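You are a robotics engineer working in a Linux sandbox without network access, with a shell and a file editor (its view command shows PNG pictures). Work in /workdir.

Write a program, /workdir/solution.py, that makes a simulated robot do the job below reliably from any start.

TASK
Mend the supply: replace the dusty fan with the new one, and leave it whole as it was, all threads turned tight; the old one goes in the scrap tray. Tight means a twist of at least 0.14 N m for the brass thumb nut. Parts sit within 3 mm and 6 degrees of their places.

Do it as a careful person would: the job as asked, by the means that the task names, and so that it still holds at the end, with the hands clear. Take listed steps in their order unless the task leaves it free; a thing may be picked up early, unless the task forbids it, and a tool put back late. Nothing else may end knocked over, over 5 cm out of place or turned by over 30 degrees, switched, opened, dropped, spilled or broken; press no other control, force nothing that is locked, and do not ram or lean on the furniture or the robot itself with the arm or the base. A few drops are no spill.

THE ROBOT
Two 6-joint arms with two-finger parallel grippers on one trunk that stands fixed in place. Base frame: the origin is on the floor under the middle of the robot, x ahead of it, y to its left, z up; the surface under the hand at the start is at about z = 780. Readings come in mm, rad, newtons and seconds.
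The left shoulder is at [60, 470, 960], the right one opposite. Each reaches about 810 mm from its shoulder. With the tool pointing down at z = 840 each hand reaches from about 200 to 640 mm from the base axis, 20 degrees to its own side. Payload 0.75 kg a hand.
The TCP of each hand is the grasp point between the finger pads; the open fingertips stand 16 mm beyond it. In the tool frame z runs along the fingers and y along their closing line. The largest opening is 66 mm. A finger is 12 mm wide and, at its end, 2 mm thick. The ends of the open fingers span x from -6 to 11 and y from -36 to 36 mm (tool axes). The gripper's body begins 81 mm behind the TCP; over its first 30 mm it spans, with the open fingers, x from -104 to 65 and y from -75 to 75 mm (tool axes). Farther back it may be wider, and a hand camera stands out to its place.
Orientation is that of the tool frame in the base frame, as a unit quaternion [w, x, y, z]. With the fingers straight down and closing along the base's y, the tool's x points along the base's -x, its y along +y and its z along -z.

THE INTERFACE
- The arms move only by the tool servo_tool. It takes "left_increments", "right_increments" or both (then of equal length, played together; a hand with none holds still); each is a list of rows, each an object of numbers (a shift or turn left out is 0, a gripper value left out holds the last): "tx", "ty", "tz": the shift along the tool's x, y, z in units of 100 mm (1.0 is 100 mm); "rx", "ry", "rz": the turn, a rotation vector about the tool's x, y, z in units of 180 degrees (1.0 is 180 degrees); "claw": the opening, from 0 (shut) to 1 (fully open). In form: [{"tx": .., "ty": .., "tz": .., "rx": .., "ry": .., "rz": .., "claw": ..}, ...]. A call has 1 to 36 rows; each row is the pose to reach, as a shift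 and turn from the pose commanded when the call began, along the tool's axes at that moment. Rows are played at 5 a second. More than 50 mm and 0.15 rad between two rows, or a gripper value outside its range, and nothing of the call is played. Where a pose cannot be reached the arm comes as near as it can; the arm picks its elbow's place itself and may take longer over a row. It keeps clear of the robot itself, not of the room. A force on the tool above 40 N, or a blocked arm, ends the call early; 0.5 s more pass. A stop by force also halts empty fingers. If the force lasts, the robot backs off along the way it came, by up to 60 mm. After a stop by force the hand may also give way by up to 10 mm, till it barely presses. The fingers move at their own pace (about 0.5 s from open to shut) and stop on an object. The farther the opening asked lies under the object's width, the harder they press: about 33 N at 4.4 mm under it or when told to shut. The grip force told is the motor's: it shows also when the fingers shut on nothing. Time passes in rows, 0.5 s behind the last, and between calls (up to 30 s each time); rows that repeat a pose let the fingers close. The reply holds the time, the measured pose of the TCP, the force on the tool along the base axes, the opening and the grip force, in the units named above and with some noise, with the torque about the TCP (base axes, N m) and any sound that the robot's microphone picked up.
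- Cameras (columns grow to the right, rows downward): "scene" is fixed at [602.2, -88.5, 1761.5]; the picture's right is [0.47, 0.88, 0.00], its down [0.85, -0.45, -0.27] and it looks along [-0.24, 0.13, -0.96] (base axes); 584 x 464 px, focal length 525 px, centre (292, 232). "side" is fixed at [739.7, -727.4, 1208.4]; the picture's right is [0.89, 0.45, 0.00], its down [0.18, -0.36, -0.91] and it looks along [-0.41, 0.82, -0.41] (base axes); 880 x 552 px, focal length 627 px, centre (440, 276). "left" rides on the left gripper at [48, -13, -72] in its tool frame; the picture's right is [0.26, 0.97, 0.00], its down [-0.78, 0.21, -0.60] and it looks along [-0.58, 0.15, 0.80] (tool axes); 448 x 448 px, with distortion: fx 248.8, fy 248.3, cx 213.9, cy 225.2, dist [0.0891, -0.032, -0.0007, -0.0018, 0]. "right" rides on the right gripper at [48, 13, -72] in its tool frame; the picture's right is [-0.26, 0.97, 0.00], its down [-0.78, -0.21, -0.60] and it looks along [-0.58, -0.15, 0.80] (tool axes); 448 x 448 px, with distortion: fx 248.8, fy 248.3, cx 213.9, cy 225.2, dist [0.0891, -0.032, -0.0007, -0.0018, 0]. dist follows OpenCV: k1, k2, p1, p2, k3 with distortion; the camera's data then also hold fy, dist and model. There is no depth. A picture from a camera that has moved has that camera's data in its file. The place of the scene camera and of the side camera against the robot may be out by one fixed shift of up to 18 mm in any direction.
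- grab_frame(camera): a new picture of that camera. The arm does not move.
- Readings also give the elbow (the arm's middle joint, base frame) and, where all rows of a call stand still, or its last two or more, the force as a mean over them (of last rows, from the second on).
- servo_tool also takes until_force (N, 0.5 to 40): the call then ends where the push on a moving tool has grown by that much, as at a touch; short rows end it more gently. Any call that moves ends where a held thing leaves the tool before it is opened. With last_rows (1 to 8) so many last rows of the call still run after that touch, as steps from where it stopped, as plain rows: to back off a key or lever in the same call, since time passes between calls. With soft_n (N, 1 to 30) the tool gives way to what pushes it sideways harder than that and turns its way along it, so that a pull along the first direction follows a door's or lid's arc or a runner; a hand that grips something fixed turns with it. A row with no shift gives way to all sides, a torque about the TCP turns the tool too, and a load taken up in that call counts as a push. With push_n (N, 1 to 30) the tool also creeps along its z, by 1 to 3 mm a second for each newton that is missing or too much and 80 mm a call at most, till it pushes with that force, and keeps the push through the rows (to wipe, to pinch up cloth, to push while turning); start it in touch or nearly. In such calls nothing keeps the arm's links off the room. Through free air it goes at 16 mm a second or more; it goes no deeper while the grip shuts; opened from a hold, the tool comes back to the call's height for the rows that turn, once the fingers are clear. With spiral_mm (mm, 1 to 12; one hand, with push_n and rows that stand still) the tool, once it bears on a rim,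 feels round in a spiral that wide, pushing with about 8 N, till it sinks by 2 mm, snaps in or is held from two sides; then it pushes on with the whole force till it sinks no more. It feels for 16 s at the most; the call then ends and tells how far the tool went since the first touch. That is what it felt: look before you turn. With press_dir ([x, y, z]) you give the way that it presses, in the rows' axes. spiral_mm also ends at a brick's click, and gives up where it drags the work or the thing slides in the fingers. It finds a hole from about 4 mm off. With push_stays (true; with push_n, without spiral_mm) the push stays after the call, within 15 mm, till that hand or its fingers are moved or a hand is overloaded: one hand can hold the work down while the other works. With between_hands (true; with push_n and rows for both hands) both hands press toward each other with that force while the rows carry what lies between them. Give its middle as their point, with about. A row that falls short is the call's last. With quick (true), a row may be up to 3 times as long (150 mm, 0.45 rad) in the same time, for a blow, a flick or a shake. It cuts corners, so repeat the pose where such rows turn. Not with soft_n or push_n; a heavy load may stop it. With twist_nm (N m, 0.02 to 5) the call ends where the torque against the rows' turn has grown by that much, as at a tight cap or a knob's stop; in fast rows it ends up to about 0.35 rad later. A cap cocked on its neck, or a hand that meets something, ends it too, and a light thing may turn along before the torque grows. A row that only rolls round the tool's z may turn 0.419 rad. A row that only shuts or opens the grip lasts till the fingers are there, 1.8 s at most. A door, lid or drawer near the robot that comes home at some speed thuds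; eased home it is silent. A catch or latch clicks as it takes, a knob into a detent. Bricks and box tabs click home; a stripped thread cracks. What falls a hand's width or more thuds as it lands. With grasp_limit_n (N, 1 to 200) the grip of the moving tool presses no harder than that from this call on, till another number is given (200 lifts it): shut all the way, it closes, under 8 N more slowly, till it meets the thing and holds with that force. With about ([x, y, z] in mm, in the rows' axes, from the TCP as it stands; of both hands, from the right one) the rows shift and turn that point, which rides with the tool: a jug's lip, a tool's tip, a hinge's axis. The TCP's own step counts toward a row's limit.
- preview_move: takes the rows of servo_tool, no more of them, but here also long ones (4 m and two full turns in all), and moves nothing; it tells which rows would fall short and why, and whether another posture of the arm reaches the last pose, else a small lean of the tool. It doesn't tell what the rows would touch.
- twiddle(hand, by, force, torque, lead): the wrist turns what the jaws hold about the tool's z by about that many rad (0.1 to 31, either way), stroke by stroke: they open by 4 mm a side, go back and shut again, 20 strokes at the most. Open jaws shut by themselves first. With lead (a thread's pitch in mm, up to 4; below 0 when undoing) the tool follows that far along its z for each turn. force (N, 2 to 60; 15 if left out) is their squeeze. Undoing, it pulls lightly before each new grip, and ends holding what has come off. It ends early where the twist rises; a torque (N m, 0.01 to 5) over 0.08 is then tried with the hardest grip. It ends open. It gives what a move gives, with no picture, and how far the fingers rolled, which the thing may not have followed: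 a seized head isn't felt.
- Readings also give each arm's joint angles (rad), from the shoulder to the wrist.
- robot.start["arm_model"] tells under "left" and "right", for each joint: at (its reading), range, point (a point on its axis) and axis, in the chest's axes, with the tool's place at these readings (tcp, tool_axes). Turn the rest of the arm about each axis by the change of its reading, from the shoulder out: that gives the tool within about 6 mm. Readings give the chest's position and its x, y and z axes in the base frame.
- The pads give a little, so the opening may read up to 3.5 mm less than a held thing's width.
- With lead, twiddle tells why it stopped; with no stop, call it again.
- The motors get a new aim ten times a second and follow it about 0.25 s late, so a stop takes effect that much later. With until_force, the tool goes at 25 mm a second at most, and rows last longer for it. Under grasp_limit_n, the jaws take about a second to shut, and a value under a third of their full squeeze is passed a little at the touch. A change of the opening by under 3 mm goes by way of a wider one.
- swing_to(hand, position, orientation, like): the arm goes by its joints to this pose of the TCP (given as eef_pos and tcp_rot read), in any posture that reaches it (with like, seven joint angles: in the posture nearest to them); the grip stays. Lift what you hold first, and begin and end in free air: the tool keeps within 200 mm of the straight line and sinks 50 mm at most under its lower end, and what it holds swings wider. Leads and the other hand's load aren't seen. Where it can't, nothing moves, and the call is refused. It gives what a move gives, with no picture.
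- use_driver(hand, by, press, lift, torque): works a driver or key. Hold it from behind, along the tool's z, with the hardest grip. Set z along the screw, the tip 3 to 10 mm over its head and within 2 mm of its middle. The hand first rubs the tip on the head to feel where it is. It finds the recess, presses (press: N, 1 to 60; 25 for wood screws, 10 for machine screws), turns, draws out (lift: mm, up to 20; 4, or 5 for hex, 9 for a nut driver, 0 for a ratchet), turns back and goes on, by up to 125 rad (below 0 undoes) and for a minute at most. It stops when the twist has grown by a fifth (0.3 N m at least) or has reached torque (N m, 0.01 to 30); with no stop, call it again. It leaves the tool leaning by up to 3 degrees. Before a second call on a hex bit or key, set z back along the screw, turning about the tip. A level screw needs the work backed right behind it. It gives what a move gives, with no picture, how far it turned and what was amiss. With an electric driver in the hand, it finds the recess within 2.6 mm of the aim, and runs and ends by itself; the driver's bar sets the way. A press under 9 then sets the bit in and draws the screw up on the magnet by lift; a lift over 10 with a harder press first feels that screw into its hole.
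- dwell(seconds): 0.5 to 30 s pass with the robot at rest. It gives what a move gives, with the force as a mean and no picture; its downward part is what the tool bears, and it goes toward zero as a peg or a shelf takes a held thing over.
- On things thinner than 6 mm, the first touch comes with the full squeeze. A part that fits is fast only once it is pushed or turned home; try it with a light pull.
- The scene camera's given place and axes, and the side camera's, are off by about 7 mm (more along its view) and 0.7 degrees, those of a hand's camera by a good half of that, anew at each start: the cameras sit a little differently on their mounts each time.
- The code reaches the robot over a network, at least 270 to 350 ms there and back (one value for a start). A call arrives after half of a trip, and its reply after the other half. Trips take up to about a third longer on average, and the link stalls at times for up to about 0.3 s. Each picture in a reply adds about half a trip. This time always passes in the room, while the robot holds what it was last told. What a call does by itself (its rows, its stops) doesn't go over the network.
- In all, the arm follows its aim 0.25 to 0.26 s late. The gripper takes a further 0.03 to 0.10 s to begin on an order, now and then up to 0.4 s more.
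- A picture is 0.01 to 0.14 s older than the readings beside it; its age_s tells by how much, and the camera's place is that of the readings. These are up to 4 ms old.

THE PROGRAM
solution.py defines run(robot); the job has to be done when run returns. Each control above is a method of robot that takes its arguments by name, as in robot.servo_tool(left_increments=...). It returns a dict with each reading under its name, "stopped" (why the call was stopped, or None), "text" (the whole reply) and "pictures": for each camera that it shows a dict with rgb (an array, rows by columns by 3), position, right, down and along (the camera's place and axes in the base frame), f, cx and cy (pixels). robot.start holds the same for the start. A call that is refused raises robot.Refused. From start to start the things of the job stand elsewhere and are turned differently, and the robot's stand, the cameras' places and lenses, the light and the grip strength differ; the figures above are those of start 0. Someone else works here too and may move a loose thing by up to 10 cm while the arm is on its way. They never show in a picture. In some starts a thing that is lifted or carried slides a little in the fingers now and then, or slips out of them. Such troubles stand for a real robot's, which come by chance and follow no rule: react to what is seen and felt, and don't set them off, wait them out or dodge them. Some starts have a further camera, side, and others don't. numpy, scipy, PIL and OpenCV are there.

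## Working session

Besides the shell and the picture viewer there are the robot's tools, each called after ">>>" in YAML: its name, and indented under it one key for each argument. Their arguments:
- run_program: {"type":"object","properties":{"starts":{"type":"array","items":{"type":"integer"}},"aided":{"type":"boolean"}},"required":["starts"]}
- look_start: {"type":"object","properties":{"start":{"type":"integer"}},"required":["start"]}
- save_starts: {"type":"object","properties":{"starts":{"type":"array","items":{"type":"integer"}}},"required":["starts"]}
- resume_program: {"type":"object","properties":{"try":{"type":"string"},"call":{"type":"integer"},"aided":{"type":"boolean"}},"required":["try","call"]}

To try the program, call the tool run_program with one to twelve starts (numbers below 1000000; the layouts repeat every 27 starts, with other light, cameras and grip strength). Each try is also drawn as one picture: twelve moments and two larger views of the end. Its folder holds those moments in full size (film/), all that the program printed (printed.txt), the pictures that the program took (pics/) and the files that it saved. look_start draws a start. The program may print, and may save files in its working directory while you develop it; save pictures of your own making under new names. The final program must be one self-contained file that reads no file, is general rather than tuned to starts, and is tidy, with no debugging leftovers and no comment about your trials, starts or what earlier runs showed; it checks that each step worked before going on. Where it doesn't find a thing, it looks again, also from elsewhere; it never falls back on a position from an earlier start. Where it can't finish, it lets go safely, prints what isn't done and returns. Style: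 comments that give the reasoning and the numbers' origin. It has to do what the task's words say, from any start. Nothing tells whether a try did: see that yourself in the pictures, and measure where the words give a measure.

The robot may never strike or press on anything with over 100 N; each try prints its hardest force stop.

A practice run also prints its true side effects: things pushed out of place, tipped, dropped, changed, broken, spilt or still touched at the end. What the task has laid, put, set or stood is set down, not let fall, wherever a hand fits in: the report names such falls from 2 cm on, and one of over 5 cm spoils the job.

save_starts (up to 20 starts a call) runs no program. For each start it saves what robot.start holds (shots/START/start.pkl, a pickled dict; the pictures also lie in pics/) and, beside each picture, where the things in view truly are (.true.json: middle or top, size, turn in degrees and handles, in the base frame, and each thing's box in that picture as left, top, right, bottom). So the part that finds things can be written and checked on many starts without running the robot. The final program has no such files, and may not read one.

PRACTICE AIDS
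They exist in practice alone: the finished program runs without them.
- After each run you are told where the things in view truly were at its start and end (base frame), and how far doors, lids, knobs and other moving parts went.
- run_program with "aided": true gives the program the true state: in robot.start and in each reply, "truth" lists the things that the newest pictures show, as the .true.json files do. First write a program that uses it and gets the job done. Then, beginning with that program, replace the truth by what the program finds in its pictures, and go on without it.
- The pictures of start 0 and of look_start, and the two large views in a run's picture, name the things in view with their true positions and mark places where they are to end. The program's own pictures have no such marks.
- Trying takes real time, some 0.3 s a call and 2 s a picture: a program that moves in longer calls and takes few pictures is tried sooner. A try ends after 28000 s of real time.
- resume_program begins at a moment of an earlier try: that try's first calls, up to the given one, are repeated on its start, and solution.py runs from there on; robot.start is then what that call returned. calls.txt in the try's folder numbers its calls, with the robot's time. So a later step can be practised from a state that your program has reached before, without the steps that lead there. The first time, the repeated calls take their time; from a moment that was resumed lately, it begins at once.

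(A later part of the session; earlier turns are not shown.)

```bash
cd /workdir && wc -l src/* && cat build.sh lint.sh
```

```text
   75 src/a_head.py
  252 src/b_edges.py
  134 src/c_models.py
   72 src/d_kin.py
   54 src/d_parts.py
  334 src/e_arm.py
   96 src/f_lid.py
   85 src/g_scene.py
  153 src/h_bench.py
  226 src/i_hands.py
  414 src/j_job.py
    4 src/z_run.py
 1899 total
#!/bin/bash
# build.sh MAIN : library + main file -> solution.py
cat src/[a-y]*.py "$@" > solution.py; python3 -m py_compile solution.py
#!/bin/bash
python3 - <<'P'
import ast,builtins,re
src=open('/workdir/solution.py').read(); t=ast.parse(src)
defs={n.name for n in ast.walk(t) if isinstance(n,(ast.FunctionDef,ast.ClassDef))}|{n.attr for n in ast.walk(t) if isinstance(n,ast.Attribute) and isinstance(n.ctx,ast.Store)}
used={(n.attr) for n in ast.walk(t) if isinstance(n,ast.Attribute) and isinstance(n.value,(ast.Name,ast.Attribute)) and (getattr(n.value,'id',None) or n.value.attr) in ('self','arm','worker','supply','bench','chain','kind','part')}
print('undefined attrs',used-defs)
names={n.id for n in ast.walk(t) if isinstance(n,ast.Name) and isinstance(n.ctx,ast.Load)}
stored={n.id for n in ast.walk(t) if isinstance(n,ast.Name) and isinstance(n.ctx,ast.Store)}|{a.arg for n in ast.walk(t) if isinstance(n,ast.arguments) for a in n.args+n.kwonlyargs+[x for x in (n.vararg,n.kwarg) if x]}|defs|set(dir(builtins))
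print('undefined names',names-stored)
allused=names|{n.attr for n in ast.walk(t) if isinstance(n,ast.Attribute) and isinstance(n.ctx,ast.Load)}
top={n.id for s in t.body if isinstance(s,ast.Assign) for n in ast.walk(s) if isinstance(n,ast.Name) and isinstance(n.ctx,ast.Store)}
print('unused',(defs|top)-allused)
P
```

```bash
cd /workdir && cat src/a_head.py src/b_edges.py src/c_models.py
```

```text
import collections
import itertools

import cv2
import numpy as np
from scipy.spatial.transform import Rotation


# ---------------------------------------------------------------------------------------------
# Rigid motions.  Poses are 4 x 4 matrices, lengths are in mm.
# ---------------------------------------------------------------------------------------------

def pose(R=None, p=(0, 0, 0)):
    T = np.eye(4)
    if R is not None:
        T[:3, :3] = R
    T[:3, 3] = p
    return T


def shift(x, y, z):
    return pose(None, (x, y, z))


def rot(vector):
    return cv2.Rodrigues(np.asarray(vector, float))[0]


def rotvec(R):
    return Rotation.from_matrix(R[:3, :3]).as_rotvec()


def flat(x, y, z, yaw):
    """Pose of a thing that lies level, turned by yaw (rad) about the vertical."""
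    return pose(rot((0, 0, yaw)), (x, y, z))


def inv(T):
    return pose(T[:3, :3].T, -T[:3, :3].T @ T[:3, 3])


def apply(T, points):
    return np.asarray(points, float) @ T[:3, :3].T + T[:3, 3]


def small(T):
    """The six numbers (shift, rotation vector) of a pose."""
    return np.concatenate([T[:3, 3], rotvec(T)])


def from_small(v):
    return pose(rot(v[3:]), v[:3])


def yaw_of(T):
    return np.arctan2(T[1, 0], T[0, 0])


def tilt_of(T):
    """Angle (degrees) between a pose's z and the z of the frame that it is given in."""
    return np.degrees(np.arccos(np.clip(T[2, 2], -1, 1)))


def wrap(angle, period=2 * np.pi):
    return (angle + period / 2) % period - period / 2


def norm(v):
    return float(np.linalg.norm(v))


def unit(v):
    v = np.asarray(v, float)
    return v / np.maximum(np.linalg.norm(v, axis=-1, keepdims=True), 1e-9)


# ---------------------------------------------------------------------------------------------
# Pictures, and fitting the known edges of a thing to them
# ---------------------------------------------------------------------------------------------

class View:
    """One picture with its lens, and the camera's pose as the robot gives it."""

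    def __init__(self, picture):
        self.rgb = np.asarray(picture["rgb"], np.float32) / 255
        self.height, self.width = self.rgb.shape[:2]
        self.f = np.array([picture["f"], picture.get("fy") or picture["f"]], float)
        self.centre = np.array([picture["cx"], picture["cy"]], float) - 0.5
        dist = picture.get("dist")
        self.dist = np.zeros(5) if dist is None else np.asarray(dist, float)
        u, _, vt = np.linalg.svd(np.stack([picture[k] for k in ("right", "down", "along")], 1))
        self.given = pose(u @ vt, picture["position"])

    def project(self, points):
        """Pixels of points given in the camera's frame; far outside for what cannot be seen."""
        z = points[..., 2]
        x, y = points[..., 0] / np.maximum(z, 1), points[..., 1] / np.maximum(z, 1)
        k1, k2, p1, p2, k3 = self.dist
        r2 = np.minimum(x * x + y * y, 2.2)     # the lens formula folds back beyond the picture
        gain = 1 + r2 * (k1 + r2 * (k2 + r2 * k3))
        return self.centre + self.f * np.stack([x * gain + 2 * p1 * x * y + p2 * (r2 + 2 * x * x),
                                                y * gain + 2 * p2 * x * y + p1 * (r2 + 2 * y * y)], -1)

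    def inside(self, pixels, margin=1.0):
        return np.all((pixels >= margin) & (pixels <= [self.width - 1 - margin, self.height - 1 - margin]), -1)

    def sample(self, pixels, image=None):
        """Colours at an array of pixels whose last axis is (column, row)."""
        image = self.rgb if image is None else image
        grid = np.clip(pixels, -1e4, 1e4).astype(np.float32).reshape(pixels.shape[0], -1, 2)
        values = cv2.remap(image, grid, None, cv2.INTER_LINEAR, borderMode=cv2.BORDER_REPLICATE)
        return values.reshape(pixels.shape[:-1] + image.shape[2:])

    def mask(self, solids):
        """The pixels covered by convex solids, each given by points in the camera's frame."""
        covered = np.zeros((self.height, self.width), np.uint8)
        for points in solids:
            hull = cv2.convexHull(np.clip(self.project(points), -3000, 3000).round().astype(np.int32))
            cv2.fillConvexPoly(covered, hull, 1)
        return covered


# How the colour changes across an edge, towards its normal, as weights of red, green and blue.
ANY = np.zeros(3)
LIGHTER = np.ones(3) / np.sqrt(3)
BLUER = unit([-1, 0, 1])
REDDER = unit([0.5, -1, 0])


class Edges:
    """Points on a thing's edges.  Each has the edge's direction, its normal, its contrast, and the
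    mm by which the picture's edge may differ from it (rough)."""

    def __init__(self):
        self.points, self.along, self.across, self.contrast = (np.zeros((0, 3)) for _ in range(4))
        self.group, self.rough = np.zeros(0, "U8"), np.zeros(0)

    def add(self, group, points, along, across, contrast, rough=0.0):
        for name, new in (("points", points), ("along", along), ("across", across), ("contrast", contrast)):
            setattr(self, name, np.vstack([getattr(self, name), np.broadcast_to(new, points.shape)]))
        self.group = np.append(self.group, [group] * len(points))
        self.rough = np.append(self.rough, np.broadcast_to(rough, len(points)))
        return self

    def line(self, group, a, b, across, contrast, step, rough=0.0):
        a, b = np.asarray(a, float), np.asarray(b, float)
        count = max(1, round(norm(b - a) / step))
        part = (np.arange(count)[:, None] + 0.5) / count
        return self.add(group, a + part * (b - a), unit(b - a), across, contrast, rough)

    def circle(self, group, centre, radius, contrast, count, rough=0.3):
        angle = (np.arange(count) + 0.5) * 2 * np.pi / count
        out = np.stack([np.cos(angle), np.sin(angle), 0 * angle], 1)
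        return self.add(group, centre + radius * out, np.cross([0, 0, 1], out), out, contrast, rough)

    def rectangle(self, group, centre, half_x, half_y, contrast, step, corner):
        x, y = np.eye(3)[:2]
        for out, along, far, half in ((x, y, half_x, half_y), (y, x, half_y, half_x)):
            for side in (-1, 1):
                middle = centre + side * far * out
                self.line(group, middle - (half - corner) * along, middle + (half - corner) * along,
                          side * out, contrast, step, 0.3)
        return self

    def where(self, keep):
        part = Edges()
        for name in vars(part):
            setattr(part, name, getattr(self, name)[keep])
        return part

    def joined(self, other, T, group):
        """These edges with those of another thing that lies at T."""
        R = T[:3, :3].T
        return self.where(slice(None)).add(group, apply(T, other.points), other.along @ R, other.across @ R,
                                           other.contrast, other.rough)

    def in_picture(self, view, T):
        """Pixels and unit normals in the picture, for the thing at T in the camera's frame."""
        points = apply(T, self.points)
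        pixels = view.project(points)
        along = unit(view.project(points + 0.1 * self.along @ T[:3, :3].T) - pixels)
        across = view.project(points + 0.1 * self.across @ T[:3, :3].T) - pixels
        normals = along[:, ::-1] * [1, -1]
        return pixels, normals * np.where(np.sum(normals * across, 1) < 0, -1, 1)[:, None]

    def visible(self, view, T, hidden=None):
        pixels = view.project(apply(T, self.points))
        keep = view.inside(pixels, 3)
        if hidden is not None:
            keep &= view.sample(pixels, hidden.astype(np.float32)) < 0.01
        return self.where(keep)


def edge_strength(view, edges, pixels, normals, offsets):
    """How well the picture shows each edge, at some offsets (px) along the edge's normal."""
    along = normals[:, ::-1] * [1, -1]
    grid = (pixels[:, None, None, None] + offsets[:, None, None, None] * normals[:, None, None, None]
            + np.array([-0.75, 0.75])[:, None, None] * normals[:, None, None, None]
            + np.array([-1.0, 0, 1])[:, None] * along[:, None, None, None])
    colours = view.sample(grid)
    step = colours[:, :, 1].mean(2) - colours[:, :, 0].mean(2)
    drift = colours[:, :, :, 2].mean(2) - colours[:, :, :, 0].mean(2)
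    signed = np.einsum("nsc,nc->ns", step, edges.contrast)
    strength = np.where(edges.contrast.any(1)[:, None], signed, np.linalg.norm(step, axis=2))
    # An edge that runs across the expected one, such as the wood's grain, counts for less.
    return strength - 0.5 * np.linalg.norm(drift, axis=2), strength


def match_edges(view, edges, T, reach, least=0.02):
    """For each point the best edge within reach (px): its pixel, the normal, and if there is one."""
    pixels, normals = edges.in_picture(view, T)
    reach = np.broadcast_to(reach, len(pixels))[:, None]
    most = int(2 * reach.max()) + 1
    offsets = np.arange(-most, most + 1) / 2
    quality, strength = edge_strength(view, edges, pixels, normals, offsets)
    before, middle, after = strength[:, :-2], strength[:, 1:-1], strength[:, 2:]
    peaks = (middle >= before) & (middle > after) & (quality[:, 1:-1] > least) & (np.abs(offsets[1:-1]) <= reach)
    score = np.where(peaks, quality[:, 1:-1] / (1 + (offsets[1:-1] / reach) ** 2), 0)
    best = score.argmax(1)
    a, b, c = (v[np.arange(len(best)), best] for v in (before, middle, after))
    offset = offsets[1:-1][best] + 0.25 * (a - c) / np.minimum(a - 2 * b + c, -1e-6)
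    return pixels + offset[:, None] * normals, normals, score.max(1) > 0


class Fit:
    """A fitted pose in the camera's frame, with what speaks for it."""

    def __init__(self, T, edges, agrees, spread):
        self.T, self.edges, self.agrees, self.spread = T, edges, agrees, spread
        self.count = int(agrees.sum())

    def marks(self):
        """For each group of edges that shows, the part of its points that lie on an edge in the picture."""
        groups = [self.agrees[self.edges.group == group] for group in np.unique(self.edges.group)]
        return [float(agrees.mean()) for agrees in groups if len(agrees) >= 5]


def fit_edges(view, edges, T, sigma, hidden=None, reaches=(4, 3, 2, 1.5), prior=None):
    """Moves the pose T till the edges lie on those in the picture.

    sigma (six numbers, mm and degrees, in the thing's own axes) is how far the pose may be from
    the prior; it holds the directions that the visible edges leave open."""
    prior = T if prior is None else prior
    weight = 1 / (np.asarray(sigma, float) * [1, 1, 1, np.pi / 180, np.pi / 180, np.pi / 180]) ** 2
    nudges = [from_small(v) for v in np.eye(6) * 1e-4]
    information = np.diag(weight)
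    for reach in reaches:
        seen = edges.visible(view, T, hidden)
        if len(seen.points) < 8:
            return Fit(T, seen, np.zeros(len(seen.points), bool), np.linalg.inv(information))
        rough = seen.rough * view.f[0] / np.maximum(apply(T, seen.points)[:, 2], 50)
        targets, normals, found = match_edges(view, seen, T, reach + rough)

        def misses(candidate):
            return np.sum((view.project(apply(candidate, seen.points)) - targets) * normals, 1)

        for _ in range(4):
            miss = misses(T)
            slopes = np.stack([misses(T @ nudge) - miss for nudge in nudges], 1) / 1e-4
            # Neighbouring points share their errors, so each counts as good to 1 px at best.
            trust = found / (1 + (miss / (0.3 * reach + rough / 2)) ** 2) / (1 + 3 * rough ** 2)
            information = slopes.T @ (trust[:, None] * slopes) + np.diag(weight)
            T = T @ from_small(-np.linalg.solve(information,
                                                slopes.T @ (trust * miss) + weight * small(inv(prior) @ T)))
    return Fit(T, seen, found & (np.abs(misses(T)) < np.hypot(0.7, 1.4 * rough)), np.linalg.inv(information))


class Chart:
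    """A picture redrawn on a plane, for a coarse search: there a thing keeps its shape as it moves."""

    def __init__(self, view, plane, half, hidden=None):
        self.plane, self.eye = plane, inv(plane)[:3, 3]
        self.step = 1.4 * norm(self.eye) / view.f[0]        # mm for a cell, a little over a pixel
        self.middle = int(half / self.step)
        x, y = np.meshgrid(*[np.arange(-self.middle, self.middle + 1) * self.step] * 2)
        pixels = view.project(apply(plane, np.stack([x, y, 0 * x], -1)))
        self.rgb = view.sample(pixels, cv2.GaussianBlur(view.rgb, (0, 0), 0.7))
        self.seen = view.inside(pixels)
        if hidden is not None:
            self.seen &= view.sample(pixels, hidden.astype(np.float32)) < 0.01
        self.slopes = [cv2.Sobel(self.rgb, cv2.CV_32F, *d, scale=1 / 8) for d in ((1, 0), (0, 1))]
        self.votes = {}

    def cells(self, points):
        """Where points in the plane's frame appear in the chart (column, row)."""
        seen_at = self.eye + (points - self.eye) * (self.eye[2] / (self.eye[2] - points[..., 2:]))
        return seen_at[..., :2] / self.step + self.middle

    def votes_for(self, direction, contrast):
        """From 0 to 1 for each cell: is there an edge with this normal (in 16ths of a turn) near by?"""
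        key = (direction, *contrast)
        if key not in self.votes:
            c, s = np.float32([np.cos(direction * np.pi / 8), np.sin(direction * np.pi / 8)])
            across = c * self.slopes[0] + s * self.slopes[1]
            along = np.linalg.norm(s * self.slopes[0] - c * self.slopes[1], axis=2)
            strength = across @ contrast.astype(np.float32) if contrast.any() else np.linalg.norm(across, axis=2)
            votes = np.clip((strength - along) / (np.abs(strength) + 0.025), 0, 1) * self.seen
            self.votes[key] = (votes + cv2.dilate(votes, np.ones((3, 3)))) / 2
        return self.votes[key]

    def search(self, edges, poses, reach, count=1):
        """Slides the thing from each pose by up to reach (mm) in the plane; the best places first."""
        reach, found = int(reach / self.step), []
        for T in poses:
            local = inv(self.plane) @ T
            points = apply(local, edges.points)
            cells = self.cells(points)
            along, across = (self.cells(points + 0.1 * d @ local[:3, :3].T) - cells
                             for d in (edges.along, edges.across))
            normals = along[:, ::-1] * [1, -1]
            normals *= np.sign(np.sum(normals * across, 1))[:, None]
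            directions = np.round(np.arctan2(normals[:, 1], normals[:, 0]) * 8 / np.pi).astype(int) % 16
            total = np.zeros((2 * reach + 1,) * 2, np.float32)
            for (u, v), direction, contrast in zip(cells.round().astype(int), directions, edges.contrast):
                if reach <= min(u, v) and max(u, v) <= 2 * self.middle - reach:
                    total += self.votes_for(direction, contrast)[v - reach:v + reach + 1, u - reach:u + reach + 1]
            scale = self.step * (1 - points[:, 2].mean() / self.eye[2])
            for _ in range(count):
                v, u = np.unravel_index(total.argmax(), total.shape)
                found.append((total[v, u], self.plane @ shift((u - reach) * scale, (v - reach) * scale, 0) @ local))
                cv2.circle(total, (int(u), int(v)), 4, 0, -1)
        found.sort(key=lambda pair: -pair[0])
        distinct = []
        for _, T in found:
            if all(norm(T[:3, 3] - other[:3, 3]) > 4 * self.step for other in distinct):
                distinct.append(T)
        return distinct[:count]

# ---------------------------------------------------------------------------------------------
# The things' shapes
# ---------------------------------------------------------------------------------------------

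FULL_GAP = 66.0
TABLE_Z = 780.0
LID_HEIGHT = 50.0
LID_HALF = (75.0, 43.0)
SEAT = np.array([25.0, 0.0, 0.0])
STUDS = np.array([[5.0, -20.0, 0.0], [45.0, 20.0, 0.0]])
STUD_HEIGHT = 35.0
HALF = 25.0
FAN_HEIGHT, GUARD_HEIGHT, NUT_HEIGHT = 20.0, 7.0, 14.0
NUT_RADIUS = 10.0
NUT_SEATED, NUT_FREE = 27.0, 31.0
TRAY_HALF, TRAY_HEIGHT, TRAY_FLOOR = (65.0, 55.0), 28.0, 4.0


def box(x0, x1, y0, y1, z0, z1):
    return np.array([(x, y, z) for x in (x0, x1) for y in (y0, y1) for z in (z0, z1)], float)


def drum(centre, radius, z0, z1):
    angle = np.arange(12) * np.pi / 6
    return np.array([(radius * np.cos(a), radius * np.sin(a), z) for a in angle for z in (z0, z1)]) + centre


LID_TINT = unit([-0.2, 0.1, 1])


def lid_edges():
    """The lid's rim is rounded, and the light decides where its edge appears, to about 0.5 mm."""
    edges = Edges()
    for side, end in ((-1, "slot end"), (1, "fan end")):
        for x in np.arange(-66, -23, 6):
            edges.line("slot", (x + side * 1.2, -26, 0), (x + side * 1.2, 26, 0), (side, 0, 0), LIGHTER, 6.5)
            edges.line("marks", (x - 0.6, side * 28, 0), (x + 0.6, side * 28, 0), (0, side, 0), LIGHTER, 0.6, 0.1)
        for y in (-37, 37):
            edges.circle("marks", (side * 69, y, 0), 2.05, LIGHTER, 8, 0.5)
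        edges.line("side", (-72, side * 42.15, -1.1), (72, side * 42.15, -1.1), (0, side, 0), -LID_TINT, 2.5, 0.6)
        edges.line(end, (side * 74.15, -40, -1.1), (side * 74.15, 40, -1.1), (side, 0, 0), -LID_TINT, 2.5, 0.45)
    return edges


LID = lid_edges()


def outline(eye, half, height, contrast, step, corner):
    """A box's outline against what lies behind it: its foot where a wall faces the eye, else its rim."""
    rim, foot = (Edges().rectangle("outline", np.array([0, 0, z]), *half, contrast, step, corner) for z in (height, 0))
    facing = np.sum((eye - rim.points) * rim.across, 1) > 0
    return rim.where(~facing).joined(foot.where(facing), np.eye(4), "outline")


def frame_edges(edges, z, bore):
    """Adds what fans and guard share: a round opening and four corner holes in a top at this height."""
    for x in (-20, 20):
        for y in (-20, 20):
            edges.circle("holes", (x, y, z), 2.5, LIGHTER, 10)
    return edges.circle("holes", (0, 0, z), bore, LIGHTER, 56)


def fan_edges(eye, tint):
    edges = outline(eye, (24.85, 24.85), FAN_HEIGHT, -tint, 2.5, 1.5)
    edges.contrast[edges.points[:, 2] == 0] = ANY       # the walls fade to grey at their foot
    return frame_edges(edges, FAN_HEIGHT, 22.95).circle("label", (0, 0, FAN_HEIGHT - 0.5), 10.5, -LIGHTER, 28)


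def guard_edges(eye):
    """Beyond an edge of the grille the eye sees either its wall, which is darker, or whatever lies
    under the guard.  Where it sees only a sliver of wall, the two edges run into each other."""
    edges = frame_edges(Edges(), GUARD_HEIGHT, 22.3)
    for radius in (11.5, 17.5):
        for side in (-1, 1):
            edges.circle("grille", (0, 0, GUARD_HEIGHT - 0.3), radius + 0.7 * side, -side * LIGHTER, 32)
    edges = edges.where(np.abs(edges.points[:, :2]).min(1) > 2.0)
    for along, across in (np.eye(3)[[0, 1]], np.eye(3)[[1, 0]]):
        for far in (-20.3, -14.5, -8.5, 8.5, 14.5, 20.3):
            for side in (-1, 1):
                middle = far * along + 0.85 * side * across + (0, 0, GUARD_HEIGHT - 0.3)
                edges.add("grille", middle[None], along, side * across, -LIGHTER, 0.3)
    wall = -np.sum(unit(eye - edges.points) * edges.across, 1) * np.sign(edges.contrast[:, 0])
    edges.contrast[wall < 0.03] = ANY
    edges = edges.where((wall < 0.03) | (wall > 0.15))
    return edges.joined(outline(eye, (24.85, 24.85), GUARD_HEIGHT, ANY, 2.5, 1.5), np.eye(4), "outline")


def nut_edges(eye, held=False):
    """The outline of a thumb nut's head, and its hole, as seen from the point eye.  From nearly
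    straight above, the wall is a mere sliver, and the top's rim is the outline all round."""
    edges = Edges().circle("outline", (0, 0, NUT_HEIGHT - 0.4), 9.7, ANY, 64, 0.45)
    if norm(eye[:2]) > 0.25 * eye[2]:
        near, low = unit([eye[0], eye[1], 0]), Edges().circle("outline", (0, 0, 4.0), 9.7, ANY, 64, 0.45)
        edges = edges.where(edges.across @ near < 0.2).joined(low.where(low.across @ near > 0.3), np.eye(4), "outline")
    if held:        # light then comes through the hole, and it hardly shows
        return edges.circle("outline", (0, 0, NUT_HEIGHT), 2.1, ANY, 16, 0.5)
    return edges.circle("holes", (0, 0, NUT_HEIGHT), 2.1, LIGHTER, 24, 0.4)


def tray_edges(eye):
    return outline(eye, TRAY_HALF, TRAY_HEIGHT, -REDDER, 5, 10)


OPENING = Edges().circle("top", (0, 0, 0), 22.35, LIGHTER, 56)


def finger_edges(gap):
    """The three edges that outline each fingertip, in the tool's frame."""
    edges = Edges()
    for side in (-1, 1):
        def point(x, y, z):
            return np.array([x, side * (gap / 2 + y), z])
        edges.line("tip", point(7.3, 0.0, 15.4), point(-0.5, -0.15, 15.0), (0, 0, 1), LIGHTER, 0.8)
        edges.line("back", point(-2.17, 0.0, 12.95), point(-13.87, 3.2, -21.05), (-1, 0, 0), LIGHTER, 1.8)
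        edges.line("front", point(8.74, 2.33, 13.2), point(14.79, 13.78, -14.8), (1, 0, 0), LIGHTER, 1.5)
    return edges


def finger_solids(gap):
    """Each finger as a convex solid, 1 mm too large, up to where it leaves the picture."""
    solids = []
    for side in (-1, 1):
        tip = box(-2.5, 9.3, -1, 2.6, 16, 16)
        root = box(-23, 22.5, 4.5, 28, -45, -45)
        solids.append((np.vstack([tip, root]) + [0, gap / 2, 0]) * [1, side, 1])
    return solids


def nominal_mount(side):
    """The hand camera in the tool's frame: 50 mm off the axis, 15 degrees round it, 72 mm back."""
    turn = rot((0, 0, np.radians(15 if side == "right" else -15)))
    return pose(turn @ [[0, -0.8, -0.6], [1, 0, 0], [0, -0.6, 0.8]], turn @ [50, 0, -72])
```

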